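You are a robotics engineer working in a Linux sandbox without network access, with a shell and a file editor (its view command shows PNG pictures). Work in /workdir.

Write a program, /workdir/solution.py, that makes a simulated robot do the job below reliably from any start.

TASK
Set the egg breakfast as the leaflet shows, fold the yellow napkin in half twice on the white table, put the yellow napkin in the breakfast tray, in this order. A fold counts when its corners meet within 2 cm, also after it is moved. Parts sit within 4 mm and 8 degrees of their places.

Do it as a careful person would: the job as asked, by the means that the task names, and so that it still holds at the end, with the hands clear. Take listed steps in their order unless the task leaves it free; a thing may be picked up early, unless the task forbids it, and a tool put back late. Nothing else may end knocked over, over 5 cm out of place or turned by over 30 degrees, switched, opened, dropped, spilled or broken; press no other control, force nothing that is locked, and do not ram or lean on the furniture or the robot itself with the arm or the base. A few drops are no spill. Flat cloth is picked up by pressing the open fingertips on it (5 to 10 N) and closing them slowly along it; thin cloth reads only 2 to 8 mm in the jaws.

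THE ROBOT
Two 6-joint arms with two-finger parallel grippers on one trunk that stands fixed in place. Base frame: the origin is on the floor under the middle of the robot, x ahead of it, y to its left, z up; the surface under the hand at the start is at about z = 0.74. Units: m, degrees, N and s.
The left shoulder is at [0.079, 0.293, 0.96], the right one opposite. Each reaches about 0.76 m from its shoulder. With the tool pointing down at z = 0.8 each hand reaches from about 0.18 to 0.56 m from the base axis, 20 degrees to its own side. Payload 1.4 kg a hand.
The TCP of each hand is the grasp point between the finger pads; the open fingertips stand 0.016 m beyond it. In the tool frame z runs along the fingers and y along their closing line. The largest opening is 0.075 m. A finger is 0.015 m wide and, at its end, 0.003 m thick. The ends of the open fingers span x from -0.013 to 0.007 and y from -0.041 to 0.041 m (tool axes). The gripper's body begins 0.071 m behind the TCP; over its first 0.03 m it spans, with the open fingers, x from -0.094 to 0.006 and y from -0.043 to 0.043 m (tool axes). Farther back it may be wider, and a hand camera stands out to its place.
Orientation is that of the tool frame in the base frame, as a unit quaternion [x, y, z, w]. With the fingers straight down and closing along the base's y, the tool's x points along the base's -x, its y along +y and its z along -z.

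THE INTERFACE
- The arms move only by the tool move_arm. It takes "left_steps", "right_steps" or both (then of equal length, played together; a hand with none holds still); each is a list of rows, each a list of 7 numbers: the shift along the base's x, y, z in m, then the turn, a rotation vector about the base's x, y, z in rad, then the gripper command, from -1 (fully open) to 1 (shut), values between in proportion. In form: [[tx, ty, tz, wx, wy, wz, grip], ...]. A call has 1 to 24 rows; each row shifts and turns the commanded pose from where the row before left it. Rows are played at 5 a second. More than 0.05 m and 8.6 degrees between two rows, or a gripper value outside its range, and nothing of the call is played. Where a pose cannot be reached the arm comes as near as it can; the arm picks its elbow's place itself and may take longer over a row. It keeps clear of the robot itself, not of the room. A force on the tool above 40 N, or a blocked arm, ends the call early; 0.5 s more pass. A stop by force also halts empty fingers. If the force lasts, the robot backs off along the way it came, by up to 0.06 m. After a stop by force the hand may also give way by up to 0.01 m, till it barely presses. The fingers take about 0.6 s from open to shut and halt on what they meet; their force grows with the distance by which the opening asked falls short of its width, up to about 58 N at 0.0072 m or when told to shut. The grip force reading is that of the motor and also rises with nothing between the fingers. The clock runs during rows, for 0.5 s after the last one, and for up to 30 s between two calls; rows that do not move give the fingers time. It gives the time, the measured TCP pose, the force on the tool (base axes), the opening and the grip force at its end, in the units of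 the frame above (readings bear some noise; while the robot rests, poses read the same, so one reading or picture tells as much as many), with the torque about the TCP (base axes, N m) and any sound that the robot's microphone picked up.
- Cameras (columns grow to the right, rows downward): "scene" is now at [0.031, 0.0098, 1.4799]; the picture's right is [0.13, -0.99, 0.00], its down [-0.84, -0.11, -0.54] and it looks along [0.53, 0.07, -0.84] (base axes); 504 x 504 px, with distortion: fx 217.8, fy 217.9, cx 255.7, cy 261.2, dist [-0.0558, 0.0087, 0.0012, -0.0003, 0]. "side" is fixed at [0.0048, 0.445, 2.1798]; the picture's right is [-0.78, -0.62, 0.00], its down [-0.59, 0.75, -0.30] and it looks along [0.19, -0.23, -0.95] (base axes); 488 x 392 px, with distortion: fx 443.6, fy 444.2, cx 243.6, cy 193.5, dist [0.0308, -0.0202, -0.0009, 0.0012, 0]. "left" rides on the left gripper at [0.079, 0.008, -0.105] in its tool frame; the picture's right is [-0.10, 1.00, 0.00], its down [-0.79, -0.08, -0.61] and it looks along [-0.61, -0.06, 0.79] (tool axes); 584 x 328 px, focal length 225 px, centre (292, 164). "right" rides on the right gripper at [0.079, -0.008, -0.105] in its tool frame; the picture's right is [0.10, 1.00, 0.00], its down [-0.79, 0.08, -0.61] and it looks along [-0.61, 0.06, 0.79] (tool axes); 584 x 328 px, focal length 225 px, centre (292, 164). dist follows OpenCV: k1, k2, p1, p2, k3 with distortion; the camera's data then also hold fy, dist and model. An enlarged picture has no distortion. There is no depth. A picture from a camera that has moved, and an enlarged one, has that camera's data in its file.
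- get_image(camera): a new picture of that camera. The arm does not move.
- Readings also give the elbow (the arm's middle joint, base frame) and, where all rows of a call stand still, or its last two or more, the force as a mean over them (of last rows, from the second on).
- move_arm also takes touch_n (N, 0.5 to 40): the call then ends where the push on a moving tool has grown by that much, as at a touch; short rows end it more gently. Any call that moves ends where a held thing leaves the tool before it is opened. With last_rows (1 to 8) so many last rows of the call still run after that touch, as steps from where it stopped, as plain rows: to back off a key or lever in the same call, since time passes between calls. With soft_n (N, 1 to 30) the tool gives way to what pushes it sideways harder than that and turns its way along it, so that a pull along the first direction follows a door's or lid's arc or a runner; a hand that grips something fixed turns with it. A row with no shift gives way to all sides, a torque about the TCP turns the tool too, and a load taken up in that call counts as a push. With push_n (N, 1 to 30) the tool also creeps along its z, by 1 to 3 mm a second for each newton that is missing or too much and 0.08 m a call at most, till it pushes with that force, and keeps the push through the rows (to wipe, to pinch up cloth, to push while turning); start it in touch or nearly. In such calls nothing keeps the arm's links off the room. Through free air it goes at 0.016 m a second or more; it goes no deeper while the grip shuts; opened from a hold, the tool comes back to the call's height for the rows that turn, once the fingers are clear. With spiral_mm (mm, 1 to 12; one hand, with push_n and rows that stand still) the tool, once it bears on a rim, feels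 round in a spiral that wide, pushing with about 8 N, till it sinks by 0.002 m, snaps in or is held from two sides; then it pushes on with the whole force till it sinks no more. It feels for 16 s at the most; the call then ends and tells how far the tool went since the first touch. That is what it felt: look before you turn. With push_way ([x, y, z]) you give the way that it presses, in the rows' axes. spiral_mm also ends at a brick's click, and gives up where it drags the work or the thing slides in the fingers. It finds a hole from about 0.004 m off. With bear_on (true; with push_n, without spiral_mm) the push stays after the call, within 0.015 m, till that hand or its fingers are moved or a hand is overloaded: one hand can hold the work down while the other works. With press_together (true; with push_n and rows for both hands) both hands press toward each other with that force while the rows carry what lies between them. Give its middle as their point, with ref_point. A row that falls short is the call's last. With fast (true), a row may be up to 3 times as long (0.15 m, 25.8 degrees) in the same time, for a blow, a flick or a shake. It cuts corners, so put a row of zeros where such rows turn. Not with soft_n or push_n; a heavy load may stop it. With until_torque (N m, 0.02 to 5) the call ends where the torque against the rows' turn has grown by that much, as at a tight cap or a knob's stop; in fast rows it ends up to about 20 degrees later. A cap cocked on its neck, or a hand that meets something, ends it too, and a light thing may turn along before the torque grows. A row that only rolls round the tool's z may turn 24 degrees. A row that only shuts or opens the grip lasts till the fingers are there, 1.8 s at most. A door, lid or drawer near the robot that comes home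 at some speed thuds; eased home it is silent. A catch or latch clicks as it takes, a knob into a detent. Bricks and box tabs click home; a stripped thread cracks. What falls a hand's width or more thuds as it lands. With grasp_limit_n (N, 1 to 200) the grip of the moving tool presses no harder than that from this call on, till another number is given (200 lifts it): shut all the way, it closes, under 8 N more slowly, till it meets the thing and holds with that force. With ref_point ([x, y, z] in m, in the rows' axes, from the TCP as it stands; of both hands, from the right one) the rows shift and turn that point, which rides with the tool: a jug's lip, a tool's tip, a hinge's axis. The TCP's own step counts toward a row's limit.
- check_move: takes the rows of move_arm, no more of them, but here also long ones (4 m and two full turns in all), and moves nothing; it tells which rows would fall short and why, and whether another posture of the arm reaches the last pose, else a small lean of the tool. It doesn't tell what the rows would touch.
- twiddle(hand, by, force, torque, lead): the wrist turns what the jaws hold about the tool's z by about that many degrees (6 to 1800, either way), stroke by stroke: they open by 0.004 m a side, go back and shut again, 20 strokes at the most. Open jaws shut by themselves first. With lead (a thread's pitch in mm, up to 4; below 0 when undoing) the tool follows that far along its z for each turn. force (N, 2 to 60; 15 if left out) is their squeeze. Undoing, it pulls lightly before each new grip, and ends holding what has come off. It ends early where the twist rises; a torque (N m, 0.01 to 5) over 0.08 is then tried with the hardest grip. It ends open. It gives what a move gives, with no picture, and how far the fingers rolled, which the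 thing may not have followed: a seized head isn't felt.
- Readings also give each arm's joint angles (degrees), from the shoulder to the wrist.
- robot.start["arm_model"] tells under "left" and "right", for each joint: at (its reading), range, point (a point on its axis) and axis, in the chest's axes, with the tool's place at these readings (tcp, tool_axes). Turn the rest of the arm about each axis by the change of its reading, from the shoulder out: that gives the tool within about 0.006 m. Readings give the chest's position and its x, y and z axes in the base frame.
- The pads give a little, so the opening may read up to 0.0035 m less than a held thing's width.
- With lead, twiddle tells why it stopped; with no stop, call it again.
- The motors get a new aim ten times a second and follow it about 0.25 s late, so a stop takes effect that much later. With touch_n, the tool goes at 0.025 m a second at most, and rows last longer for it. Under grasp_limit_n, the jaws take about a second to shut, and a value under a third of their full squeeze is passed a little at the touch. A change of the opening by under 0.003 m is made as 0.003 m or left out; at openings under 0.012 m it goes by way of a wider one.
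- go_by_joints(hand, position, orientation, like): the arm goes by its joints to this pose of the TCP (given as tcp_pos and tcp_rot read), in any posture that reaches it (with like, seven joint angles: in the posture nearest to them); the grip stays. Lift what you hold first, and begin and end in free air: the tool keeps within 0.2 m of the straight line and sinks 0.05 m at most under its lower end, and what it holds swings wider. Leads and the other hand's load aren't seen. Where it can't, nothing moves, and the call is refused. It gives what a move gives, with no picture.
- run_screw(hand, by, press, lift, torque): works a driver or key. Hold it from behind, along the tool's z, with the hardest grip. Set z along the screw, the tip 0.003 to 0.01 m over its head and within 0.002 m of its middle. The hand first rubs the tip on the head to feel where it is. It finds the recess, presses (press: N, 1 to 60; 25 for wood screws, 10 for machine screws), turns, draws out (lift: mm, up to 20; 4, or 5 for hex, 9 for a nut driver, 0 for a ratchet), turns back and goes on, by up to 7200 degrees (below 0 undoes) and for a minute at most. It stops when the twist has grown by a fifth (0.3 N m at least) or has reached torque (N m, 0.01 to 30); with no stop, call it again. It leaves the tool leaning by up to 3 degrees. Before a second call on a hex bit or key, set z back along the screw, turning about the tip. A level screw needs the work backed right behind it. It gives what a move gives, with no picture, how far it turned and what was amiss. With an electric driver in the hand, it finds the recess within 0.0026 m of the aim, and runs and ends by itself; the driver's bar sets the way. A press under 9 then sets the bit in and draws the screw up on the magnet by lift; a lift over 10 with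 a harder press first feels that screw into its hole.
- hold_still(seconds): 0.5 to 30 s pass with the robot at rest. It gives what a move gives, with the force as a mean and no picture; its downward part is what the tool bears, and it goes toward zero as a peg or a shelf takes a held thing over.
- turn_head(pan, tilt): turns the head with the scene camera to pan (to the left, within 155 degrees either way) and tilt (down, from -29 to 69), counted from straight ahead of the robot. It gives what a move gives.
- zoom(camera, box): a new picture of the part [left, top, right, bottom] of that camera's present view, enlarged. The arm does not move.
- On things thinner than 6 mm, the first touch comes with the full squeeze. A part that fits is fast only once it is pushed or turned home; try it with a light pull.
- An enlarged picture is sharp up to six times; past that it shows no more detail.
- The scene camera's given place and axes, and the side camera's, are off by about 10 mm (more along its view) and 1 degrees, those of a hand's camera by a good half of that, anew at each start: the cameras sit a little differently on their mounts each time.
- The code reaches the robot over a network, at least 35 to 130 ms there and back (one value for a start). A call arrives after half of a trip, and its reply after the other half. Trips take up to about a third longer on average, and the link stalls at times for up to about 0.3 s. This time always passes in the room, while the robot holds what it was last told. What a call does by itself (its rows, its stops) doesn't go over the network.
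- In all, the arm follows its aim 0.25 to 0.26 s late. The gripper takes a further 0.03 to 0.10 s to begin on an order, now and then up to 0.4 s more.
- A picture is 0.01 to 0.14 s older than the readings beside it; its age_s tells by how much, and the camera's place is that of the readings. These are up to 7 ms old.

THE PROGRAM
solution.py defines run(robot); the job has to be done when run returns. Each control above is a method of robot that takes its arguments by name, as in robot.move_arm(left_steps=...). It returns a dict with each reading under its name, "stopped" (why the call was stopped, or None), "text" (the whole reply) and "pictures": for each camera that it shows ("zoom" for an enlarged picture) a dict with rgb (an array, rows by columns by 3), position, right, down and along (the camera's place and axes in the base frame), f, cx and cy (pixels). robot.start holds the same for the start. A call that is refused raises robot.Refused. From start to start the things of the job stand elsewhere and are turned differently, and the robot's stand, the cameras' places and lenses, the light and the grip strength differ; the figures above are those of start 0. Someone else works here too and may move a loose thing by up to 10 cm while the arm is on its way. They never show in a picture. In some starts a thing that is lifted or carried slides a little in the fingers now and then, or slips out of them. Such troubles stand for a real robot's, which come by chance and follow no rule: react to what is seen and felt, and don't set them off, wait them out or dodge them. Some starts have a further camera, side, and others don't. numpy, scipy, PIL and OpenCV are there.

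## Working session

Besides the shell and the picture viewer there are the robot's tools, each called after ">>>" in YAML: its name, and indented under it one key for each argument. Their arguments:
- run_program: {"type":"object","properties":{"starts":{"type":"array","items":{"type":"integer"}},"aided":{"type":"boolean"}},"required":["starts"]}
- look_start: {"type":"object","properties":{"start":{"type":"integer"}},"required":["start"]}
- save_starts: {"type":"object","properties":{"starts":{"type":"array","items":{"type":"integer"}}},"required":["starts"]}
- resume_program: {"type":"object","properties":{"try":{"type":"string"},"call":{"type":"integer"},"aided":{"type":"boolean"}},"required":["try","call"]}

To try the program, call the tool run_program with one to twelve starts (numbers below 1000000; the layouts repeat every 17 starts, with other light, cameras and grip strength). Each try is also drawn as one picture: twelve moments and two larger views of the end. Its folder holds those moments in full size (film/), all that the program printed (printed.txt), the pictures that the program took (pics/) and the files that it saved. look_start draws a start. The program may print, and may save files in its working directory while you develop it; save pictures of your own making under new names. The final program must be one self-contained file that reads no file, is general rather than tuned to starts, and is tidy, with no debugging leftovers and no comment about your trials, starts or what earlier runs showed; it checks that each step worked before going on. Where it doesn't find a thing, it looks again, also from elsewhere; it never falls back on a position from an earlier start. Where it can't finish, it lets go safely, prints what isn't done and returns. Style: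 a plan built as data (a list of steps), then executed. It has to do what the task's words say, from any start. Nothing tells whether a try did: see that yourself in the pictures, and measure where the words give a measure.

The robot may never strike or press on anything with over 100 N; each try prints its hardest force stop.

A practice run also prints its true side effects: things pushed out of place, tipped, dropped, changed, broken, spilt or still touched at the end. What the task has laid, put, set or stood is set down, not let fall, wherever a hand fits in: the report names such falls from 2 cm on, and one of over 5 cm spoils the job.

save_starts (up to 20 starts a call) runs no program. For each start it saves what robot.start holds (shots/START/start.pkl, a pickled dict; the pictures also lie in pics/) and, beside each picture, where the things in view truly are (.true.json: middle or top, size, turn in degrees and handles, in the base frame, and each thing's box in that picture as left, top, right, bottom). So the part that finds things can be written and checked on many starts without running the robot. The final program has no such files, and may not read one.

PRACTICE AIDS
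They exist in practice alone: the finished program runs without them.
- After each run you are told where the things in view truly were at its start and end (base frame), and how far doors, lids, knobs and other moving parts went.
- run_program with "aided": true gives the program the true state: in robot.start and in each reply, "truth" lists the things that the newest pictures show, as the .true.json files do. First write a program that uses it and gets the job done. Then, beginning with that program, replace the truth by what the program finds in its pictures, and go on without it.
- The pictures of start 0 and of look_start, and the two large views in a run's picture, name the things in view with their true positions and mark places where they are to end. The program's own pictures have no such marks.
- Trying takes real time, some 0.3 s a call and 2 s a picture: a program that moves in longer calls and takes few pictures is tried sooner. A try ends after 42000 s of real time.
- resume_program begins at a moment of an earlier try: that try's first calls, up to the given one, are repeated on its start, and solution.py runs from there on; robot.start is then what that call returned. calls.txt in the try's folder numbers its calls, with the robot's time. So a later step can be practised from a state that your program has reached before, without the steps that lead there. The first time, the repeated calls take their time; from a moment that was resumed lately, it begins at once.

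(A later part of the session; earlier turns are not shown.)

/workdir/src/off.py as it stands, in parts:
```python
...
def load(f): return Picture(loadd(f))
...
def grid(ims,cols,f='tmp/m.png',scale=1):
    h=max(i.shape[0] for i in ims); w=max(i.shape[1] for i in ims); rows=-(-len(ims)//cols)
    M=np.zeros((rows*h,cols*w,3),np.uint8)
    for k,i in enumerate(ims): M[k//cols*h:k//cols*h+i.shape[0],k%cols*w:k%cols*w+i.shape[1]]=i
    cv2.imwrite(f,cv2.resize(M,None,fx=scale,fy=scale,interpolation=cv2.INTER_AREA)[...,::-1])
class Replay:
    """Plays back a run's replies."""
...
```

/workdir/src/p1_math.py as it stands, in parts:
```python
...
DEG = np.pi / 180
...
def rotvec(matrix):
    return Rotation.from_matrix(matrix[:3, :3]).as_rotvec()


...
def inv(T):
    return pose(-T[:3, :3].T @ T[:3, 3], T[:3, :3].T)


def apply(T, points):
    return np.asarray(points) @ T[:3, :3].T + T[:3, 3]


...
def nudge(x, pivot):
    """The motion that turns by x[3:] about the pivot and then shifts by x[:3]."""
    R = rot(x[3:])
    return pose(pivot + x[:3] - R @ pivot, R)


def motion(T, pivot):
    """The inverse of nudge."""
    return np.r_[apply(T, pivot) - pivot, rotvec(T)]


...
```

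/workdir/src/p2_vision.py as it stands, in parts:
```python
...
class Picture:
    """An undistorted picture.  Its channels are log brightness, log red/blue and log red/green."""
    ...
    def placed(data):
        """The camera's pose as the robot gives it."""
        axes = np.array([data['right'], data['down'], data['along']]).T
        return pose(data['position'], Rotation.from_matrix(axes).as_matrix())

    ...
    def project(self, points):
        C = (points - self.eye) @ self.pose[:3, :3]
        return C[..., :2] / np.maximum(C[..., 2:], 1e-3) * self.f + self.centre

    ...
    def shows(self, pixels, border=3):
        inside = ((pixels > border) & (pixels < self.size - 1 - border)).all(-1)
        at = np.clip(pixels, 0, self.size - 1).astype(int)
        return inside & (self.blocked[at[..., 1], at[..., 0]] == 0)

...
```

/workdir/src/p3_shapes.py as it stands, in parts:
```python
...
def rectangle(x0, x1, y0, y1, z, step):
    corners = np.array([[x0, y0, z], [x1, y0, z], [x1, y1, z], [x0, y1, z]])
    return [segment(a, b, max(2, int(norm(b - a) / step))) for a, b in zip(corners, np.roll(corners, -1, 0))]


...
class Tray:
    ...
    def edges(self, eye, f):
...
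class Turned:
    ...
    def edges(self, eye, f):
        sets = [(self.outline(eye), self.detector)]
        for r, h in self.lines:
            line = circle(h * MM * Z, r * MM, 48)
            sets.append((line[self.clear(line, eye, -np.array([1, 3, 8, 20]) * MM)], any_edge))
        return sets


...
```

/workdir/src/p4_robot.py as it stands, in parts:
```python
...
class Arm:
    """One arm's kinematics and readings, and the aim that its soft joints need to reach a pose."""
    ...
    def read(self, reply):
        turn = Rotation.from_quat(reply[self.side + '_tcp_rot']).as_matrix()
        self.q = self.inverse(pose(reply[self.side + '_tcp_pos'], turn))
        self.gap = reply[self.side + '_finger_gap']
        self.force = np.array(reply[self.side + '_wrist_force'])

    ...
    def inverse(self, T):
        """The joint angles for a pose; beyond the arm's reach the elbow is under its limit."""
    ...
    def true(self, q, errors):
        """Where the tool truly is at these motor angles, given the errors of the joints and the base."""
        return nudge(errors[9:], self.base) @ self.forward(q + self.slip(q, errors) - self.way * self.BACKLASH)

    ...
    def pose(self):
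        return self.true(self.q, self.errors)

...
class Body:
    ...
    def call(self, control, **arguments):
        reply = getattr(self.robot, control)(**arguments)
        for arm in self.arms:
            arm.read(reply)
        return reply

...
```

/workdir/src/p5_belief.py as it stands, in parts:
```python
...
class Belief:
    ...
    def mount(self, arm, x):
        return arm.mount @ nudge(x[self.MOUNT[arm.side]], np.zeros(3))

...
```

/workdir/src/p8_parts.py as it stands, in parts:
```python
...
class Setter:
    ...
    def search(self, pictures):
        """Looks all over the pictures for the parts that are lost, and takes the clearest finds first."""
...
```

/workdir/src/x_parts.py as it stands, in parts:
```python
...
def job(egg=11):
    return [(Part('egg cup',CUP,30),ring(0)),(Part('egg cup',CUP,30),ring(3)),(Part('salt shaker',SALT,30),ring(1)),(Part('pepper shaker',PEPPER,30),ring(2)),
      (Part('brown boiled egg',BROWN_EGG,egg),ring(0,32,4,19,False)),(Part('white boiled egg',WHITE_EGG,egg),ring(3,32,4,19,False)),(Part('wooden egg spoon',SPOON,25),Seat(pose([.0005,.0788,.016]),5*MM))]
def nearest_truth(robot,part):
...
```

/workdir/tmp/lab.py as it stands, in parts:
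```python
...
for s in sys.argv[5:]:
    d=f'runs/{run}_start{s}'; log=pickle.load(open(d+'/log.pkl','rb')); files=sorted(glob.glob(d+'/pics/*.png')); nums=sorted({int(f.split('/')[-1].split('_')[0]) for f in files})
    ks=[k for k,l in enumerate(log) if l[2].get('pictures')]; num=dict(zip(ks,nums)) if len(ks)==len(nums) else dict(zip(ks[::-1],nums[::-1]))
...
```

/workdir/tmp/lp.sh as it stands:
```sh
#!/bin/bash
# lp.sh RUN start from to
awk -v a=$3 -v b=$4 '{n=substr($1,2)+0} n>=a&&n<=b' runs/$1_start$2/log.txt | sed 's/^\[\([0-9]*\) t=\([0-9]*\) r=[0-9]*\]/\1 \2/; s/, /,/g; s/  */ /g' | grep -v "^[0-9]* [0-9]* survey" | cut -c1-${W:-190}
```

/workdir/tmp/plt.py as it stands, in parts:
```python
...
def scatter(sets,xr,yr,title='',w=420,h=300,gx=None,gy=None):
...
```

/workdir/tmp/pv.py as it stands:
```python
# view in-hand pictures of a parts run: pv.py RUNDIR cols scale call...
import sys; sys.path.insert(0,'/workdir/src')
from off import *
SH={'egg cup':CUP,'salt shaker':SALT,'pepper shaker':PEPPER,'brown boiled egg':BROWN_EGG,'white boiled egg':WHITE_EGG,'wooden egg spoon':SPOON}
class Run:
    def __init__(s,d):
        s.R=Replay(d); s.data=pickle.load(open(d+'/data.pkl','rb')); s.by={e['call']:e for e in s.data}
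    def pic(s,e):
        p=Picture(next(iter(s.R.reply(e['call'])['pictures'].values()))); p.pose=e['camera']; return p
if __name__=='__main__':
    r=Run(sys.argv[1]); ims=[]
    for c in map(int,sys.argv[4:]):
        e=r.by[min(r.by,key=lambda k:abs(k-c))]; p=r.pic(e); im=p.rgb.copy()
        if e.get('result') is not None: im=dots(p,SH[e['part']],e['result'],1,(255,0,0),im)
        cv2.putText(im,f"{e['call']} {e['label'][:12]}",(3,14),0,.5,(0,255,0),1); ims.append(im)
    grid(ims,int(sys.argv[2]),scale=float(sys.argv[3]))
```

```bash
cd /workdir && cat > tmp/jl6.py <<'P'
import sys; sys.path.insert(0,'/workdir/src'); sys.path.insert(0,'/workdir/tmp')
from off import *; from plt import *
D=pickle.load(open('tmp/jl.pkl','rb'))
for d,E in D.items():
    R=Replay(d); a=Arm('right',R.start); M=[]; DQ=[]; cams={}
    for e in E:
        n=R.log[e['k']+1] if e['k']+1<len(R.log) else None
        if n and n[0]=='zoom' and n[1]['camera']=='right':
            r=R.log[e['k']][2]; T=pose(r['right_tcp_pos'],Rotation.from_quat(r['right_tcp_rot']).as_matrix()); cams[e['k']]=Picture.placed(n[2]['pictures']['zoom'])
            M.append(motion(inv(T)@cams[e['k']]@inv(a.mount),np.zeros(3)))
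    M=np.array(M); mount=nudge(np.median(M,0),np.zeros(3))@a.mount
    for e in E:
        if e['k'] in cams:
            e['qc']=a.inverse(cams[e['k']]@inv(mount)); rep=e['rep'][[0,1,3,4,5,6]]*[1,1,1,1,-1,1]+[0,0,0,0,np.pi/2,0]; DQ.append(np.r_[e['q']-e['qc'],rep-e['qc']]/DEG)
    DQ=np.array(DQ); print(d[-2:],(mount[:3,3]*1e3).round(2),(rotvec(mount)/DEG).round(2),'off',(np.median(M,0)*1e3).round(1),'sd',(M.std(0)*1e3).round(1),'dq sd',DQ.std(0),'rep mean',DQ.mean(0)[6:])
pickle.dump(D,open('tmp/jl.pkl','wb'))
P
python3 tmp/jl6.py
```

```text
68 [  80.32   -8.37 -104.19] [-30.53 -27.7   81.03] off [ 1.4  0.6 -0.2 -1.5 -0.7  0.4] sd [0.4 0.4 0.4 0.9 1.  0.8] dq sd [0.04 0.09 0.17 0.12 0.07 0.06 0.05 0.09 0.15 0.07 0.04 0.05] rep mean [ 0.02  0.   -0.01 -0.   -0.01  0.02]
69 [  79.07   -7.88 -103.3 ] [-30.56 -27.78  81.1 ] off [ 0.9 -0.6  0.3  0.1 -0.1 -0. ] sd [0.2 0.4 0.2 1.  0.8 0.8] dq sd [0.05 0.08 0.18 0.14 0.06 0.07 0.06 0.09 0.16 0.1  0.04 0.06] rep mean [-0.05 -0.04  0.09 -0.04  0.03 -0.04]
70 [  80.5    -8.18 -104.48] [-30.6  -27.68  81.04] off [ 0.7  0.3 -0.9 -1.4  0.7 -0.1] sd [0.4 0.7 0.4 0.8 0.9 0.7] dq sd [0.06 0.17 0.4  0.26 0.06 0.07 0.06 0.14 0.33 0.21 0.05 0.06] rep mean [-0.02  0.11 -0.23  0.13 -0.01 -0.01]
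72 [  79.25   -8.36 -103.74] [-30.67 -27.75  81.04] off [ 0.6 -0.2 -0.1 -0.1 -0.   0.8] sd [0.3 0.3 0.2 0.6 0.9 0.8] dq sd [0.05 0.05 0.11 0.11 0.05 0.07 0.05 0.06 0.09 0.08 0.04 0.05] rep mean [-0.02 -0.04 -0.02  0.07  0.02 -0.03]
76 [  79.93   -6.86 -103.89] [-30.59 -27.72  81.09] off [ 0.9  0.   0.   0.6 -0.5  0.6] sd [0.3 0.2 0.3 0.8 0.9 0.7] dq sd [0.03 0.09 0.19 0.13 0.06 0.05 0.04 0.1  0.17 0.09 0.03 0.04] rep mean [-0.01  0.04 -0.03 -0.    0.   -0.  ]
77 [  80.04   -8.5  -104.2 ] [-30.56 -27.69  81.13] off [ 0.7  0.1 -0.3 -0.3  0.1  1.8] sd [0.4 0.4 0.3 0.9 0.9 0.8] dq sd [0.03 0.13 0.24 0.15 0.06 0.05 0.04 0.12 0.22 0.11 0.05 0.03] rep mean [ 0.01 -0.04  0.11 -0.08 -0.    0.01]
78 [  79.26   -8.39 -103.67] [-30.49 -27.75  81.08] off [ 0.8 -0.   0.3 -0.4  1.   0.5] sd [0.4 0.3 0.2 1.  1.1 0.9] dq sd [0.05 0.07 0.16 0.13 0.07 0.07 0.06 0.07 0.14 0.09 0.04 0.06] rep mean [ 0.   -0.02  0.04 -0.04  0.01  0.01]
79 [  80.14   -8.18 -104.5 ] [-30.7  -27.64  81.13] off [ 0.3 -0.5 -0.4 -0.1 -0.6  1. ] sd [0.1 0.1 0.1 0.5 0.3 0.7] dq sd [0.03 0.02 0.02 0.04 0.04 0.02 0.03 0.02 0.04 0.03 0.02 0.01] rep mean [-0.04  0.01 -0.04  0.05  0.08 -0.12]
81 [  80.41   -8.13 -103.87] [-30.65 -27.75  81.02] off [ 1.   0.6 -0.3  1.1  0.6 -0.3] sd [0.4 0.3 0.3 1.1 0.8 0.8] dq sd [0.07 0.11 0.13 0.1  0.08 0.09 0.07 0.09 0.1  0.07 0.06 0.07] rep mean [-0.02  0.05 -0.03 -0.01  0.   -0.02]
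82 [  80.17   -7.62 -104.31] [-30.52 -27.64  81.08] off [ 0.5  0.9 -0.3 -1.2  1.5  1.2] sd [0.4 0.5 0.2 1.1 1.  0.9] dq sd [0.07 0.06 0.08 0.09 0.07 0.09 0.08 0.06 0.05 0.05 0.05 0.08] rep mean [ 0.02  0.06 -0.05 -0.02  0.01  0.01]
83 [  80.02   -8.64 -103.92] [-30.59 -27.69  81.06] off [ 1.2  0.1 -0.3 -0.6  1.3  0.2] sd [0.7 0.2 0.3 0.9 1.  0.9] dq sd [0.06 0.14 0.2  0.11 0.07 0.07 0.06 0.15 0.21 0.08 0.04 0.05] rep mean [ 0.02 -0.03  0.02  0.02 -0.01  0.02]
84 [  79.69   -7.06 -104.11] [-30.52 -27.77  81.12] off [ 0.4 -0.4 -0.2  1.  -0.2 -1. ] sd [0.4 0.2 0.3 0.7 1.1 0.7] dq sd [0.04 0.14 0.27 0.18 0.06 0.05 0.04 0.13 0.23 0.14 0.04 0.04] rep mean [-0.01  0.01  0.04 -0.05  0.02 -0.  ]
```

```bash
cd /workdir && cat > tmp/jl7.py <<'P'
import sys; sys.path.insert(0,'/workdir/src'); sys.path.insert(0,'/workdir/tmp')
from off import *; from plt import *
D=pickle.load(open('tmp/jl.pkl','rb')); ims=[]
for d in sys.argv[1:]:
    E=D['runs/025_start'+d]; R=Replay('runs/025_start'+d)
    for j in (1,2,3):
        sets=[([],[]) for _ in range(4)]
        for e in E:
            if e['bad']: continue
            cs=np.vstack([e['c0'],e['cs']])[:,j]/DEG; st=np.diff(cs); nz=np.nonzero(abs(st)>.02)[0]
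            if not len(nz): continue
            w=np.sign(st[nz[-1]]); k=nz[-1]
            while k>0 and st[k-1]*w>-.02: k-=1
            run=abs(cs[-1]-cs[k])
            if run<3: continue
            r=R.log[e['k']][2]; load=r['right_gripper_force']>5
            s=sets[int(w>0)+2*int(load)]; s[0].append(e['q'][j]/DEG); s[1].append((e['cs'][-1,j]-e['q'][j])/DEG)
        ims.append(scatter(sets,{1:(-10,80),2:(30,160),3:(-40,80)}[j],(-2,2),f'{d} j{j+1} red- green+ loaded: blue- orange+',gx=20,gy=.5))
grid(ims,3)
P
python3 tmp/jl7.py 68 70 77 83
```

```text
(no output)
```

View /workdir/tmp/m.png

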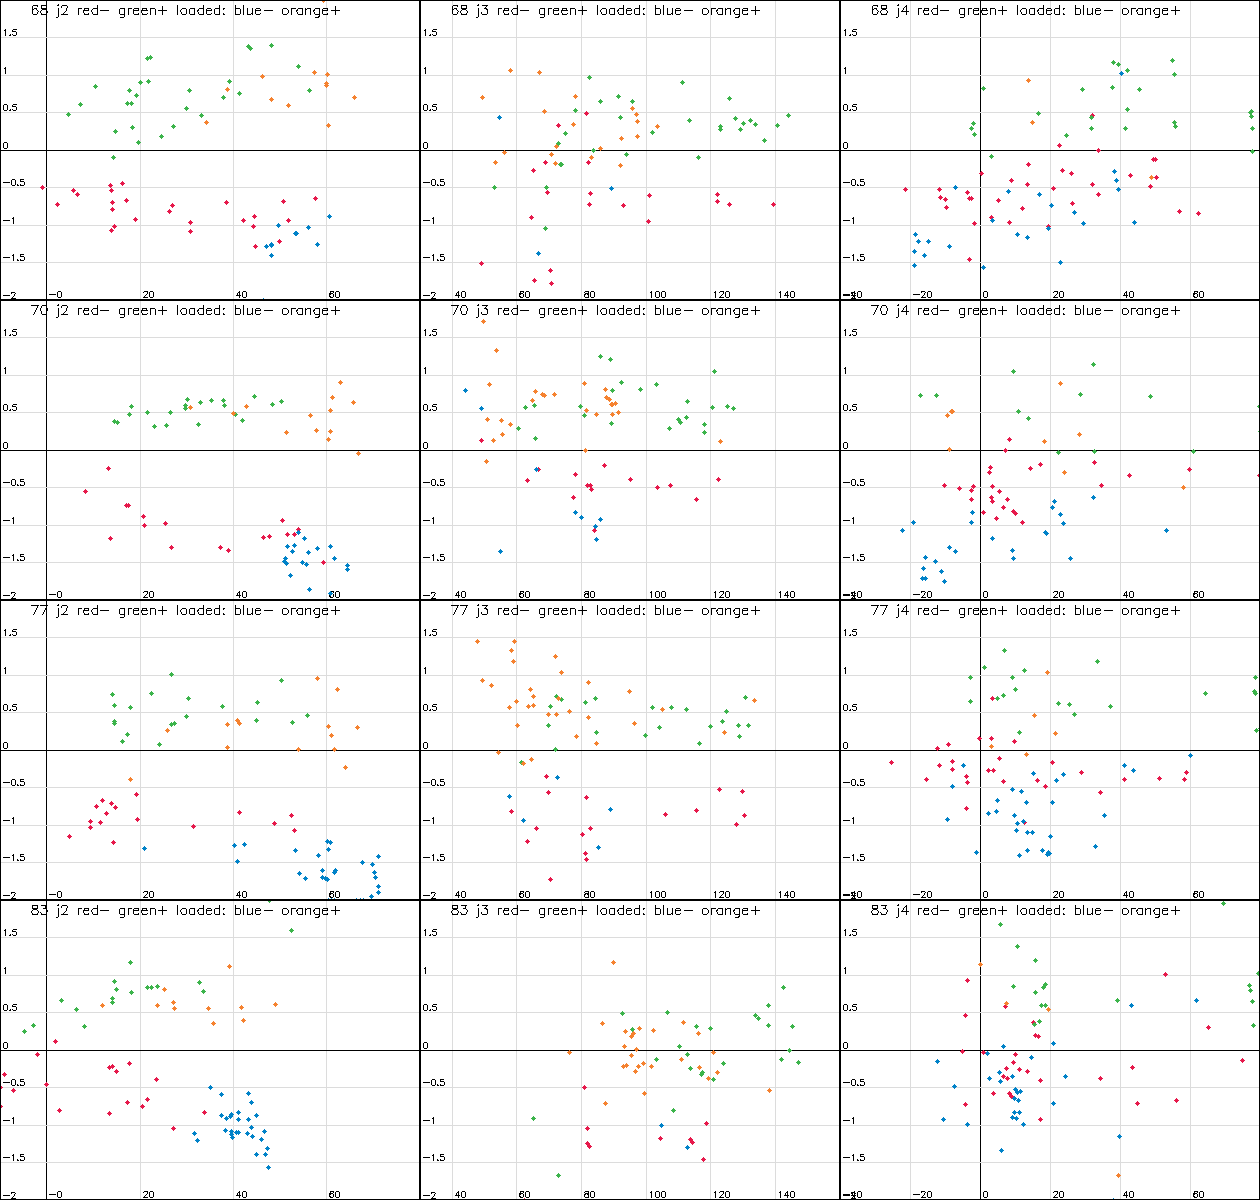

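```bash
cd /workdir && cat > tmp/ws.py <<'P'
import re,glob,sys,numpy as np
for d in sorted(glob.glob(f'runs/{sys.argv[1]}_start*')):
    L=open(d+'/log.txt').read().split('\n'); part=''; out=[]
    for i,l in enumerate(L):
        if '== ' in l: part=l.split('== ')[1][:3]
        if 'done '+sys.argv[2] in l:
            def g(l):
                m=re.search(r'tilt (\d+)/(\d+).*true(\[.*?\])',l)
                return (int(m[1]),int(m[2]),np.round(eval(m[3])).astype(int).tolist()) if m else None
            a,b=g(L[i-1]),g(L[i+1])
            if a and b: out.append(f"{part}{l[1:].split()[0]}:{a[0]}/{a[1]}{a[2]}>{b[0]}/{b[1]}{b[2]}".replace(' ',''))
    print(d[-2:],' '.join(out))
P
python3 tmp/ws.py 025 wedge
```

```text
68 egg37:8/9[2,0,15]>0/4[2,-2,1] egg61:8/9[-1,1,12]>0/2[-1,-1,1] sal81:9/5[-2,3,14]>2/5[-3,1,2] pep111:8/27[-9,6,18]>0/19[-9,4,9] pep121:8/26[-9,4,19]>3/19[-10,1,9] pep135:9/27[-12,5,23]>1/19[-8,0,9] pep147:9/27[-9,4,21]>1/18[-3,-3,8] pep167:10/20[1,0,17]>4/8[7,-10,9]
69 egg35:8/9[-1,1,14]>3/4[0,-2,1] egg57:8/9[-2,3,13]>5/5[0,-2,2] sal75:8/6[-1,1,11]>1/2[-1,0,2] pep101:8/8[1,1,15]>0/1[0,0,1]
70 egg34:8/9[-1,-1,14]>1/1[1,-1,1] egg55:8/9[1,0,13]>6/8[0,-2,2] sal79:7/13[0,2,13]>2/6[2,-2,2] pep107:9/10[0,-4,13]>6/1[0,-6,8] pep115:8/14[0,-7,16]>2/5[2,-10,9] pep125:8/14[-2,-6,18]>0/7[1,-5,9] pep141:8/14[0,-7,16]>1/5[0,-12,9] pep173:9/11[-1,-3,17]>5/1[0,-4,8] pep185:8/10[0,-3,15]>4/1[0,-2,7] pep193:9/10[0,-3,19]>5/1[1,-2,1]
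72 egg82:13/9[4,6,10]>2/13[3,9,10] egg98:7/14[-1,0,4]>5/14[-1,0,4] sal133:5/35[-5,16,27]>1/30[-4,15,16] pep158:9/8[5,3,14]>1/2[5,0,8] pep164:9/11[3,2,14]>1/2[-1,-1,2]
76 egg100:8/9[-5,2,12]>1/2[0,-2,2] sal133:8/13[3,-3,12]>0/5[3,-5,9] sal143:8/13[4,-2,16]>1/4[2,-1,2] pep165:7/7[-3,4,15]>2/1[2,0,1]
77 egg36:8/9[-1,1,14]>0/1[-1,-2,0] egg56:8/9[0,2,12]>7/8[0,-3,2] sal80:9/4[-1,2,14]>1/5[-2,1,2] sal86:7/3[-5,3,10]>0/5[-2,1,2] sal92:9/4[-4,4,13]>0/5[-1,1,2] sal98:8/3[-3,5,11]>1/6[-2,1,2] sal130:8/4[-3,3,10]>1/5[-1,1,5] sal136:8/3[-4,3,11]>1/6[-2,1,2] sal142:8/3[-4,5,13]>1/5[-1,1,5] sal148:8/4[-3,4,13]>1/6[-1,1,2] sal179:8/4[-3,3,11]>1/5[-1,0,2] sal189:8/4[-1,3,13]>0/5[-2,1,2] sal197:8/4[-3,4,14]>0/5[-2,-3,8] sal203:8/4[-3,5,11]>0/5[-1,-1,6] pep233:8/7[2,1,18]>0/1[4,-5,8] pep239:8/8[0,1,14]>0/1[-1,0,2]
78 egg35:8/10[0,-1,13]>7/10[0,-4,3] egg55:8/10[0,1,13]>6/8[-1,-3,2] sal85:8/5[-1,1,10]>3/4[-1,1,2] pep111:8/18[-3,4,16]>2/11[0,-5,9] pep121:8/10[6,-2,16]>7/2[4,-8,8] pep133:8/15[9,-5,17]>2/7[10,-16,8] pep139:8/15[9,-6,17]>1/8[9,-13,9] pep166:8/8[-1,2,14]>9/1[0,-1,1]
79 egg113:8/11[-8,0,15]>1/3[-8,-4,8] egg119:8/10[-8,-1,15]>1/3[-1,-6,8] egg125:8/10[-6,-1,14]>7/5[-1,-1,2] egg137:8/10[-1,4,13]>1/2[1,-1,1] sal159:9/31[-10,10,22]>1/22[-8,5,10] sal165:7/30[-11,14,25]>2/22[-8,8,11] sal173:8/37[-12,21,29]>1/28[-10,15,14] sal187:9/54[-18,23,45]>2/44[-15,23,19] pep215:8/13[-6,-4,16]>1/6[-6,-6,9] pep231:10/32[-16,6,25]>1/23[-16,1,11] pep237:8/35[-20,9,27]>1/27[-18,5,12]
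81 egg31:8/8[1,-2,9]>6/7[-2,1,2] egg41:8/8[0,-3,10]>5/6[-1,1,2] egg49:8/8[1,-2,10]>3/4[-1,2,1] egg55:10/9[3,-1,11]>2/4[-1,2,1] egg82:8/9[3,-2,12]>1/1[0,1,0] egg90:8/9[2,-2,10]>1/2[0,1,0] egg98:8/9[4,-1,10]>2/3[0,1,1] egg104:8/9[2,-3,11]>1/2[0,1,1] egg133:8/9[2,-2,12]>1/2[0,1,1] egg141:8/9[2,-4,11]>2/2[0,1,1] egg147:8/8[3,-2,10]>3/3[1,2,1] egg153:8/9[4,-3,10]>4/5[0,2,1] egg177:8/9[2,-3,14]>5/5[0,1,2] egg183:8/8[2,-1,11]>5/6[-1,1,2] egg197:8/9[2,-2,12]>8/9[-2,2,3] egg207:8/8[0,-1,11]>5/6[-2,1,2] egg239:8/9[1,-2,13]>1/1[0,1,0] sal262:8/7[3,1,11]>0/3[1,0,2] sal268:8/7[3,-2,12]>0/2[1,1,2] sal274:8/7[3,-2,12]>1/2[1,1,2] sal280:8/7[3,-1,10]>1/3[1,1,2]
82 egg32:8/9[2,-4,14]>3/3[2,1,1] egg57:8/8[2,-2,12]>8/9[0,2,3] egg63:8/9[3,-1,16]>5/6[0,1,2] egg69:8/8[4,-1,11]>5/6[-1,2,2] egg79:8/8[2,-2,12]>2/3[-1,2,1] egg105:8/8[1,0,12]>7/8[-2,2,2] sal129:8/5[4,-5,12]>1/4[1,-1,2] sal135:9/5[2,-4,13]>0/3[4,-4,9] sal141:8/5[4,-2,12]>1/4[2,0,2] sal147:8/5[4,-3,12]>1/4[1,0,2] sal178:8/7[2,-1,12]>3/2[1,1,1] pep196:7/7[1,-1,13]>1/0[-1,1,1]
83 egg34:8/9[-3,-1,14]>6/8[1,-3,2] egg54:8/9[0,2,12]>0/1[0,-1,0] sal78:8/4[-2,2,12]>0/4[-1,1,2] sal86:8/4[-2,4,12]>1/4[-1,1,2] sal94:8/4[-2,3,12]>0/4[-2,1,2] sal100:9/5[-3,4,12]>0/4[-1,1,2] sal127:9/5[-2,3,15]>0/4[-1,1,2] sal135:8/5[-3,3,10]>0/4[-1,1,2] sal141:8/5[-2,3,11]>0/4[0,1,2] sal147:8/5[-2,2,10]>0/5[0,1,2] sal180:8/5[-2,2,10]>0/4[0,1,2] sal190:8/5[-1,2,11]>0/4[0,1,2] sal200:8/5[-3,3,10]>0/4[0,1,2] sal206:8/5[-1,5,11]>0/5[-2,0,2] pep237:7/17[-2,3,15]>1/10[2,-4,3]
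84 egg34:8/9[-1,3,15]>4/6[0,-3,2] egg61:8/9[-1,2,14]>0/2[0,-2,1] sal85:9/8[0,1,15]>0/0[0,-1,1] pep106:8/8[1,2,14]>1/2[-1,0,4] pep134:7/6[1,8,11]>1/2[-1,1,2]
```

```bash
cd /workdir && python3 tmp/pv.py runs/025_start68 4 0.62 100 102 104 106 108 112 175 186 228 229 76 82
```

```text
(no output)
```

View /workdir/tmp/m.png

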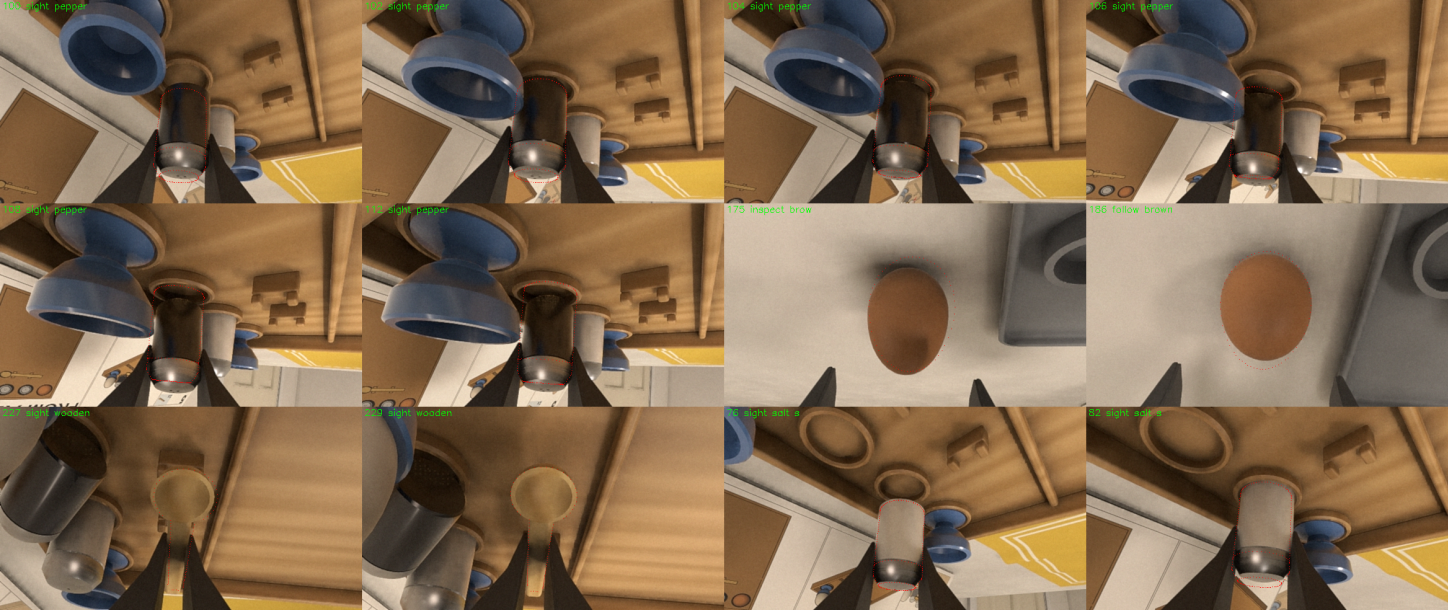

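```bash
cd /workdir && cat > tmp/pz.py <<'P'
# zoomed crops round the part: pz.py RUN cols size start:call...
import sys; sys.path.insert(0,'/workdir/src'); sys.path.insert(0,'/workdir/tmp')
from pv import *
RUNS={}
def get(run,s):
    if (run,s) not in RUNS: RUNS[run,s]=Run(f'runs/{run}_start{s}')
    return RUNS[run,s]
def crop(p,shape,T,size,label='',more=(),margin=1.25):
    u=p.project(apply(T,shape.surface)); c=(u.min(0)+u.max(0))/2; h=(u.max(0)-u.min(0)).max()/2*margin; k=size/2/h
    M=np.array([[k,0,size/2-k*c[0]],[0,k,size/2-k*c[1]]]); im=cv2.warpAffine(p.rgb,M,(size,size),flags=cv2.INTER_CUBIC)
    im=(255*(im/255.)**.75).astype(np.uint8)
    for sh,U,col in [(shape,T,(255,0,0))]+list(more):
        P=apply(U,np.vstack([e for e,_ in sh.edges(apply(inv(U),p.eye),p.f)])[:,:3]); v=p.project(P); v=v[p.shows(v)]
        for x,y in (v*k+M[:,2]+.5).astype(int): cv2.rectangle(im,(x,y),(x+1,y+1),col,-1)
    im=im[::-1,::-1].copy(); cv2.putText(im,label,(3,14),0,.5,(0,255,0),1); return im
if __name__=='__main__':
    ims=[]
    for a in sys.argv[4:]:
        s,c=a.split(':'); r=get(sys.argv[1],s); e=r.by[min(r.by,key=lambda k:abs(k-int(c)))]; p=r.pic(e)
        ims.append(crop(p,SH[e['part']],e['fit'] if e.get('fit') is not None and 'sight' not in e['label'] else e['result'],int(sys.argv[3]),f"{s}:{e['call']} {e['label'][:10]}"))
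    grid(ims,int(sys.argv[2]))
P
tmp/lp.sh 025 83 54 80; python3 tmp/pz.py 025 4 380 83:60 83:64 83:71 83:77 68:93 68:100 68:102 68:104 68:175 68:186 69:70 69:74
```

```text
54 122 done wedge
55 122 sight [0.61] T0.68 err[0.4,0.5,0.5] tilt 0/1 off[-0.7,-0.5,0.8] 0.1d held[1.4,-0.1,8.2] F[-1.9,-0.4,1.6] true[0.2,-1.2,0.2]
58 127 check [0.85] T0.71 err[0.0,-0.1,0.3] tilt 1/0 
58 127 done place
58 127 RESULT egg cup True [0.1,-0.2,0.2] 0 26 tray [0.403,-0.137]
58 127 == salt shaker
62 133 inspect [0.67] err[1.1,-0.6,-2.1] tilt 0/0 
64 137 follow [0.7] err[2.1,-1.5,-1.6] tilt 0/0 tool[-4.2,-2.3,15.1]
66 139 follow [0.61] err[2.2,-1.5,-1.3] tilt 0/0 tool[-1.8,-0.4,7.3]
67 141 picked gap 31.1 tilt 29 q [-2,34,108,5,-2,4] place q [21,44,89,16,6,-9] 
69 145 sight [0.64] T0.81 err[0.5,0.2,-0.7] tilt 1/1 off[-2.4,0.9,27.0] 1.2d held[1.7,0.1,5.3] F[0.5,0.5,1.5] true[-0.9,-3.1,27.7]
71 147 sight [0.84] T0.76 err[1.6,-0.6,1.0] tilt 8/6 off[2.0,-1.9,11.0] 8.5d held[2.7,-0.1,3.4] F[5.1,2.7,-0.7] true[2.0,-0.9,9.7]
73 149 sight [0.78] T0.77 err[1.9,-2.1,0.7] tilt 9/6 off[5.8,-1.0,16.7] 9.2d held[3.1,-0.1,2.5] F[-4.7,-3.2,-0.7] true[0.8,4.0,15.7]
75 150 sight [0.86] T0.73 err[2.4,-1.7,0.9] tilt 8/4 off[2.7,1.3,11.9] 7.9d held[3.3,-0.2,2.2] F[-6.1,-2.9,0.0] true[-2.1,0.9,10.7]
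77 152 sight [0.84] T0.73 err[1.6,-1.5,1.3] tilt 8/4 off[3.8,1.8,13.2] 7.7d held[3.4,-0.3,2.0] F[-5.7,-3.7,0.3] true[-2.1,1.9,11.7]
78 156 done wedge
79 156 sight [0.87] T0.74 err[1.0,-1.8,1.6] tilt 0/4 off[-0.9,-0.0,3.3] 0.4d held[3.1,-0.2,2.4] F[-5.1,-2.3,1.7] true[-1.1,0.9,1.7]
```

View /workdir/tmp/m.png

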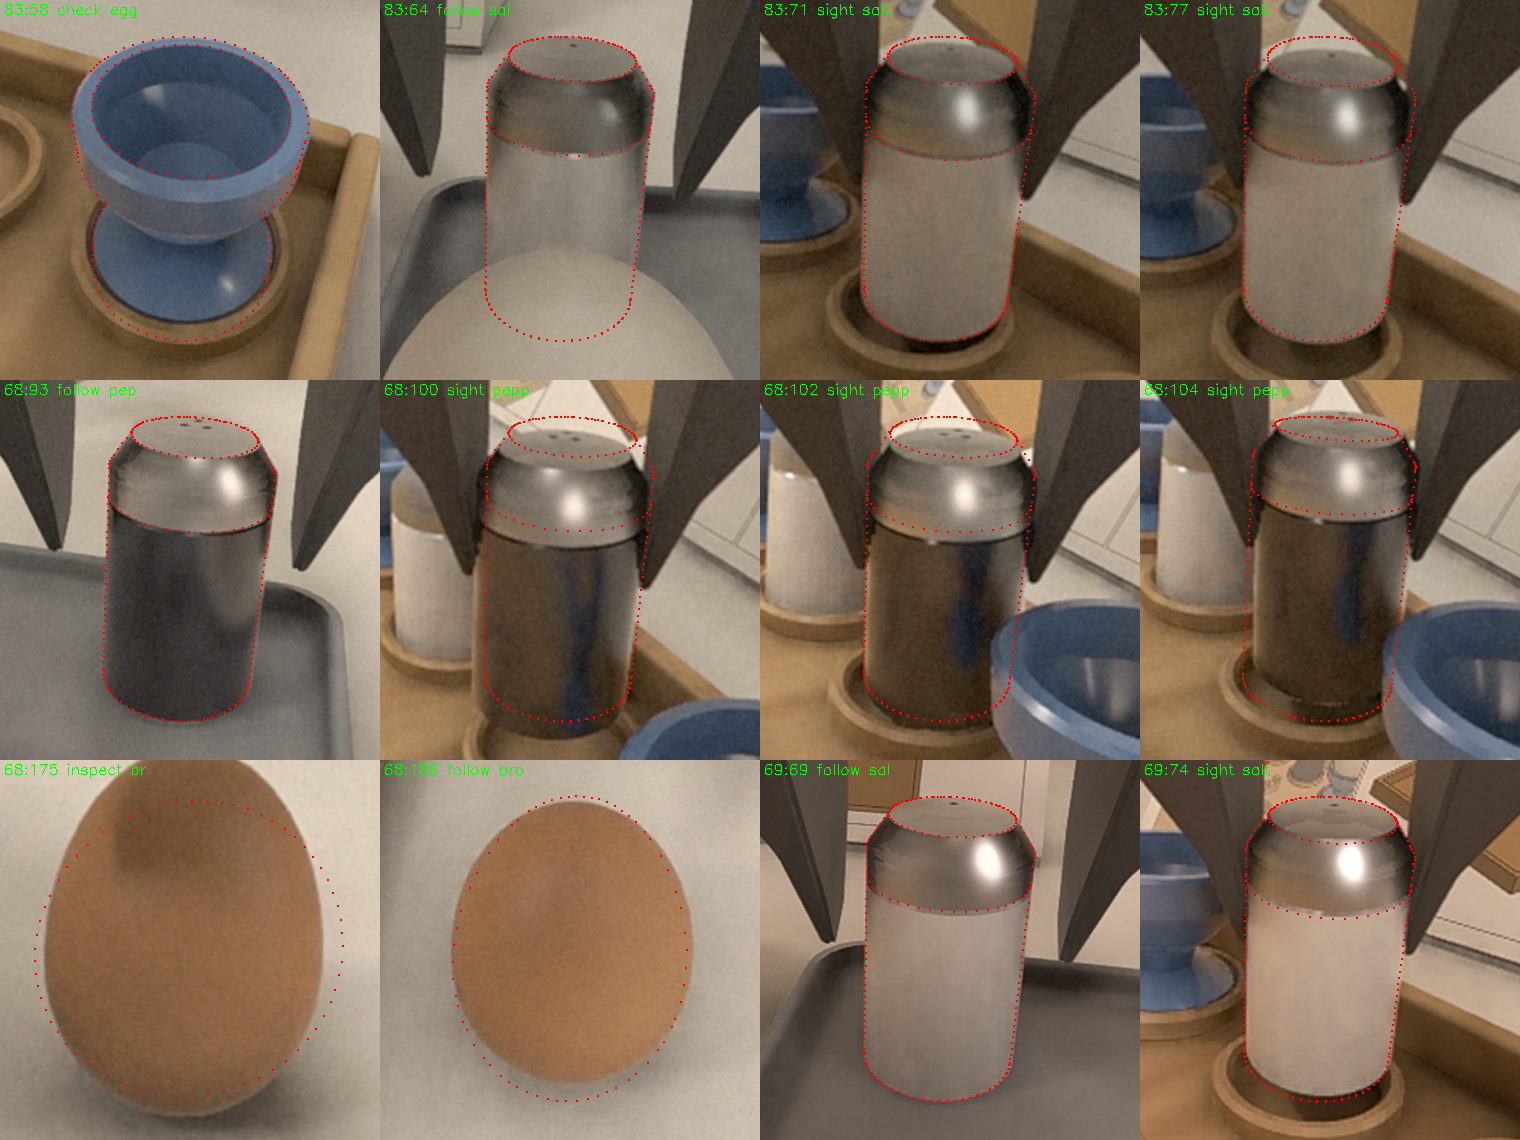

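```bash
cd /workdir && for s in 78 79 81 82 83 84; do echo "--- $s"; grep -E "RESULT|TROUBLE|calib|!!" runs/025_start$s/log.txt | sed 's/^\[\([0-9]*\) t=\([0-9]*\) r=[0-9]*\]/\1/; s/ tray \[0\..*//; s/, /,/g; s/RESULT //; s/boiled //; s/ shaker//; s/wooden egg //; s/TROUBLE//' | cut -c1-90 | tr '\n' ';'; echo; done; grep -h "WRONG" runs/025_start*/log.txt | sed 's/.*WRONG//' | tr -d "'[]()" | tr ',' '\n' | grep -v "^ *[0-9N]" | sort | uniq -c
```

```text
--- 78
12 calib 3 tray [-12.4  -6.4   0.    0.    0.    7. ];39 egg cup True [-1.1,-0.1,0.2] 0 -101;59 egg cup True [-0.9,0.7,0.2] 0 19;89 salt True [0.0,-1.0,0.7] 0 53;142  place the pepper does not go into its place;146 pepper False [-73.2,-150.2,0.7] 0 42;170 pepper True [-0.9,-1.3,0.7] 0 73;214  place the brown egg does not go into its place;218 brown egg False [32.5,-220.6,-34.1] 91 -155;243 brown egg False [128.8,-243.6,-34.1] 102 -117;261 brown egg False [134.7,-242.3,-34.1] 95 -119;291 white egg False [-0.8,-1.3,-0.0] 12 111;302 !! move_arm stopped in row 8 (right hand): the held thing left the tool; the commanded;302  place a move was stopped: stopped in row 8 (right hand): the held thing left the tool;304 white egg False [-0.8,-2.3,-0.0] 10 111;
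--- 79
14 calib 3 tray [ 0.7 -0.1  0.   0.   0.  -8. ];28 !! move_arm stopped in row 7 (right hand): the held thing left the tool; the commanded ;28  place a move was stopped: stopped in row 7 (right hand): the held thing left the tool;;30 egg cup False [295.9,-141.5,-1.8] 0 -98;46  place the tray is not where it was;51 egg cup False [53.1,-241.3,0.2] 0 -39;67  place the tray is not where it was;71 egg cup False [36.8,-143.0,0.2] 0 52;80  pick the egg cup is not where it should be;80 egg cup False [-131.2,-143.0,0.2] 0 52;89  pick the egg cup is not where it was seen;89 egg cup False [-131.2,-143.0,0.2] 0 52;141 egg cup True [1.3,-1.3,0.2] 0 36;191  place the salt has not stayed where it was put;191 salt False [-6.6,1.8,-5.3] 93 41;196  pick there is no way to grip the salt;196 salt False [-6.6,1.8,-5.3] 93 41;198  pick there is no way to grip the salt;198 salt False [-6.6,1.8,-5.3] 93 41;241  place the pepper has not stayed where it was put;241 pepper False [-26.3,22.2,6.7] 27 54;
--- 81
14 calib 3 tray [ -5.8  -2.    0.    0.    0.  -13. ];58  place the egg cup does not go into its place;62 egg cup False [-124.0,-73.5,-1.8] 0 153;107  place the egg cup does not go into its place;111 egg cup False [34.7,-141.1,0.2] 0 -1;156  place the egg cup does not go into its place;160 egg cup False [34.7,-142.1,0.2] 0 -1;210  place the egg cup does not go into its place;214 egg cup False [-26.3,-143.8,0.2] 0 28;243 egg cup True [0.2,1.0,0.2] 0 114;283  place the salt does not go into its place;287 salt False [-20.6,-144.3,0.7] 0 -162;
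--- 82
14 calib 3 tray [-3.4 -1.1  0.   0.   0.  -5.5];36 egg cup True [1.6,0.2,0.2] 0 -40;82  place the egg cup does not go into its place;86 egg cup False [-167.4,0.2,0.2] 0 -39;109 egg cup True [-0.3,0.4,0.2] 0 91;150  place the salt does not go into its place;154 salt False [81.7,-142.7,0.7] 0 -148;182 salt True [-0.3,1.2,0.7] 0 -134;200 pepper True [-1.3,1.4,0.7] 0 -127;204  pick there is no way to grip the brown egg;204 brown egg False [-146.3,-51.7,-36.1] 100 -39;211  pick there is no way to grip the brown egg;211 brown egg False [-146.3,-51.7,-36.1] 100 -39;218  pick there is no way to grip the brown egg;218 brown egg False [-146.3,-51.7,-36.1] 100 -39;245 white egg True [-0.3,0.4,-0.0] 4 -52;274 spoon True [-3.8,-0.6,0.5] 0 1;
--- 83
13 calib 3 tray [-6.9 -0.6  0.   0.   0.  -8. ];38 egg cup True [-0.1,-0.0,0.2] 0 73;58 egg cup True [0.1,-0.2,0.2] 0 26;103  place the salt does not go into its place;107 salt False [-24.9,-136.5,0.7] 0 39;150  place the salt does not go into its place;154 salt False [-25.9,-231.7,0.7] 0 53;209  place the salt does not go into its place;213 salt False [-22.0,-136.2,0.7] 0 28;241 pepper True [-1.2,-0.7,0.7] 0 58;245  pick the brown egg is not where it was seen;245 brown egg False [392.1,-39.1,-33.1] 0 13;299  place the tray is not where it was;299 brown egg False [133.1,-205.5,-34.1] 102 -8;
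--- 84
13 calib 3 tray [-2.8 -1.   0.   0.   0.  -5.9];38 egg cup True [0.3,-0.6,0.2] 0 -90;65 egg cup True [0.4,-0.8,0.2] 0 -145;89 salt True [0.3,-0.6,0.7] 0 50;110 pepper False [0.1,-1.2,0.7] 0 72;138 pepper False [0.0,-0.2,0.7] 0 66;164  place the tray is not where it was;169 brown egg False [34.8,-227.5,-27.1] 1 38;184 !! move_arm stopped in row 13 (right hand): the held thing left the tool; the commande;184  place a move was stopped: stopped in row 13 (right hand): the held thing left the too;186 brown egg False [-9.1,-114.6,-31.1] 57 46;189  pick there is no way to grip the brown egg;189 brown egg False [-9.1,-114.6,-31.1] 57 46;212 white egg True [-0.9,-0.3,-1.0] 2 14;280  place the spoon does not go into its place;284 spoon False [49.3,-93.2,-9.5] 0 90;288  pick there is no way to grip the spoon;288 spoon False [49.3,-93.2,-9.5] 0 90;290  pick there is no way to grip the spoon;290 spoon False [49.3,-93.2,-9.5] 0 90;
      8  brown boiled egg
     16  egg cup
      2  pepper shaker
     14  salt shaker
     19  white boiled egg
      9  wooden egg spoon
```

```bash
cd /workdir && for s in 68 69 70 72 76 77 78 79 81 82 83 84; do awk '/ sight /{l=$0} /done lower/{a=l; getline; print a " >>> " $0}' runs/025_start$s/log.txt | sed -E 's/\[([0-9]+) t=[0-9]+ r=[0-9]+\] +sight \[[^]]*\] T[0-9.]+ err\[[^]]*\]/\1/g; s/held\[[^]]*\] F\[[^]]*\]//g; s/, /,/g; s/ +/ /g' | sed "s/^/$s /"; done | cut -c1-170
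```

```text
68 210 tilt 1/0 off[-0.5,0.5,8.5] 0.5d true[-1.7,0.2,9.0] >>> 212 tilt 1/0 off[-0.0,0.3,-7.0] 0.8d true[-3.1,3.1,1.0]
68 260 tilt 21/22 off[-1.1,-0.8,8.3] 0.3d true[1.3,-3.0,12.5] >>> 262 tilt 21/22 off[2.0,-0.3,-0.6] 0.1d true[0.9,-0.0,3.5]
69 123 tilt 0/2 off[0.2,-0.9,6.8] 0.4d true[2.0,0.6,8.0] >>> 125 tilt 0/3 off[-2.4,-2.4,-6.0] 0.1d true[2.1,-0.4,1.0]
69 146 tilt 0/3 off[-0.3,0.2,8.9] 0.4d true[0.7,0.1,9.0] >>> 148 tilt 1/3 off[0.2,0.1,-3.8] 1.2d true[-1.7,3.9,3.0]
70 219 tilt 1/1 off[-0.6,0.1,5.2] 0.6d true[-2.6,5.8,11.0] >>> 221 tilt 1/2 off[-2.5,-0.8,-3.3] 0.5d true[-1.6,5.7,8.0]
70 242 tilt 1/1 off[1.4,-0.3,8.6] 0.5d true[2.0,0.7,8.0] >>> 244 tilt 3/1 off[-8.3,-1.5,-11.6] 3.1d true[2.0,0.7,-0.0]
70 271 tilt 11/12 off[-1.7,-0.3,9.4] 0.3d true[2.8,-2.6,15.5] >>> 273 tilt 11/13 off[0.9,-0.5,4.6] 0.1d true[3.2,0.3,10.5]
70 287 tilt 10/12 off[-3.6,-2.8,6.7] 0.3d true[4.5,-4.9,13.5] >>> 289 tilt 10/12 off[-1.6,1.0,4.4] 0.2d true[0.8,-2.4,11.5]
70 301 tilt 10/12 off[-0.9,0.5,9.8] 0.2d true[1.9,-1.5,16.5] >>> 303 tilt 10/12 off[-3.6,-1.2,2.3] 0.1d true[2.6,-4.6,8.5]
72 209 tilt 0/4 off[-0.7,1.1,8.1] 0.4d true[2.2,6.3,14.9] >>> 211 tilt 1/4 off[-0.1,0.3,-0.4] 0.5d true[2.2,6.3,8.0]
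76 209 tilt 91/87 off[-0.5,1.3,4.6] 1.2d true[-3.4,-0.0,2.4] >>> 211 tilt 92/86 off[0.5,1.6,2.3] 1.7d true[-2.4,0.1,0.4]
76 227 tilt 91/88 off[-1.8,0.5,2.8] 0.6d true[-2.4,-0.9,2.4] >>> 229 tilt 96/87 off[-1.8,1.8,4.0] 5.7d true[-2.4,-0.9,-0.6]
76 255 tilt 1/12 off[5.1,1.8,13.8] 0.7d true[-9.6,20.8,20.9] >>> 257 tilt 3/14 off[10.4,5.0,6.4] 2.7d true[-11.8,23.6,13.9]
76 271 tilt 1/16 off[-5.6,-0.9,5.3] 1.3d true[-8.7,22.8,13.9] >>> 273 tilt 1/18 off[-0.2,0.0,2.7] 0.5d true[-10.0,26.8,11.9]
76 287 tilt 0/22 off[-3.2,0.2,6.3] 0.3d true[-12.9,38.6,19.9] >>> 289 tilt 0/22 off[0.3,-0.0,3.1] 0.3d true[-13.1,42.6,17.9]
77 282 tilt 90/15 off[-2.1,1.8,3.4] 1.0d true[3.6,-0.6,6.4] >>> 284 tilt 90/15 off[1.3,1.6,3.6] 0.8d true[4.4,3.5,6.4]
77 288 tilt 90/17 off[0.0,1.2,5.0] 0.8d true[4.5,1.5,7.4] >>> 290 tilt 90/17 off[-0.5,0.9,3.7] 0.6d true[4.5,1.5,6.4]
77 296 tilt 90/17 off[0.8,1.1,4.1] 0.4d true[4.4,2.5,6.4] >>> 298 tilt 90/18 off[0.8,1.2,3.9] 0.5d true[4.4,2.5,6.4]
77 302 tilt 90/19 off[-2.4,-0.3,4.9] 0.5d true[5.6,-0.5,7.4] >>> 304 tilt 90/19 off[-1.0,-1.9,3.9] 0.1d true[7.5,1.6,6.4]
78 192 tilt 89/21 off[-0.8,1.7,9.2] 0.6d true[-1.2,-2.6,6.4] >>> 194 tilt 89/21 off[-0.5,1.7,8.1] 0.8d true[-1.2,-2.6,6.4]
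78 198 tilt 90/22 off[0.7,1.4,8.5] 0.2d true[-0.3,-1.5,6.4] >>> 200 tilt 91/18 off[0.4,-0.0,6.7] 1.1d true[1.7,-1.4,6.4]
78 204 tilt 90/18 off[0.7,-0.1,6.7] 0.7d true[2.7,-1.4,6.4] >>> 206 tilt 90/18 off[0.5,-0.1,5.8] 0.4d true[2.7,-1.4,6.4]
78 210 tilt 90/18 off[0.8,0.3,5.9] 0.6d true[2.7,-1.4,6.4] >>> 212 tilt 90/18 off[0.5,0.4,5.5] 0.1d true[1.7,-1.4,6.4]
78 238 tilt 91/86 off[-2.7,0.3,4.6] 0.8d true[-0.1,-3.5,2.4] >>> 240 tilt 91/86 off[-3.4,-0.1,2.5] 1.3d true[0.9,-4.5,-0.6]
78 256 tilt 91/89 off[-1.5,-1.3,4.8] 0.7d true[2.8,-3.4,2.4] >>> 258 tilt 90/89 off[-1.5,-0.9,2.2] 0.3d true[1.9,-3.4,-0.6]
78 286 tilt 0/4 off[1.4,-0.7,17.8] 0.3d true[-1.5,11.7,29.9] >>> 288 tilt 1/3 off[-4.3,1.1,-8.1] 0.9d true[-3.2,5.6,4.0]
82 240 tilt 0/4 off[-0.8,0.8,8.6] 0.3d true[0.7,0.3,8.0] >>> 242 tilt 1/4 off[-2.4,-1.4,-9.4] 1.4d true[0.7,-0.7,1.0]
82 269 tilt 1/2 off[-1.7,0.4,10.1] 0.2d true[-4.7,1.4,12.5] >>> 271 tilt 1/2 off[0.9,1.4,2.3] 0.1d true[-3.8,-0.6,4.5]
83 280 tilt 92/1 off[-6.7,-1.4,11.7] 2.0d true[3.5,-12.6,6.4] >>> 282 tilt 94/13 off[-11.2,-0.8,8.1] 3.6d true[3.9,-18.5,6.4]
83 294 tilt 91/8 off[-3.1,-0.4,8.3] 1.0d true[2.1,-7.6,6.4] >>> 296 tilt 90/18 off[3.6,-1.2,1.4] 0.6d true[1.7,-1.7,6.4]
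84 207 tilt 1/0 off[1.3,-0.0,8.4] 0.6d true[0.0,1.8,8.0] >>> 209 tilt 1/0 off[-5.5,-0.2,-5.2] 0.6d true[0.1,-0.2,2.0]
84 232 tilt 1/3 off[-0.9,0.9,10.9] 0.5d true[-5.6,-1.0,14.5] >>> 234 tilt 0/3 off[-1.4,0.9,4.3] 0.3d true[-5.5,-2.0,7.5]
84 248 tilt 1/6 off[0.2,0.6,8.7] 0.5d true[-6.6,-0.0,12.5] >>> 250 tilt 1/6 off[-0.8,0.6,5.1] 0.5d true[-6.6,-1.0,8.5]
84 262 tilt 1/8 off[-0.9,0.7,8.5] 0.6d true[-6.6,-1.0,12.5] >>> 264 tilt 1/8 off[-0.1,0.3,2.9] 0.4d true[-6.6,-0.0,6.5]
84 276 tilt 1/10 off[-1.2,0.7,9.2] 0.2d true[-6.6,-1.0,12.5] >>> 278 tilt 0/10 off[0.3,-0.3,3.7] 0.3d true[-5.6,0.0,6.5]
```

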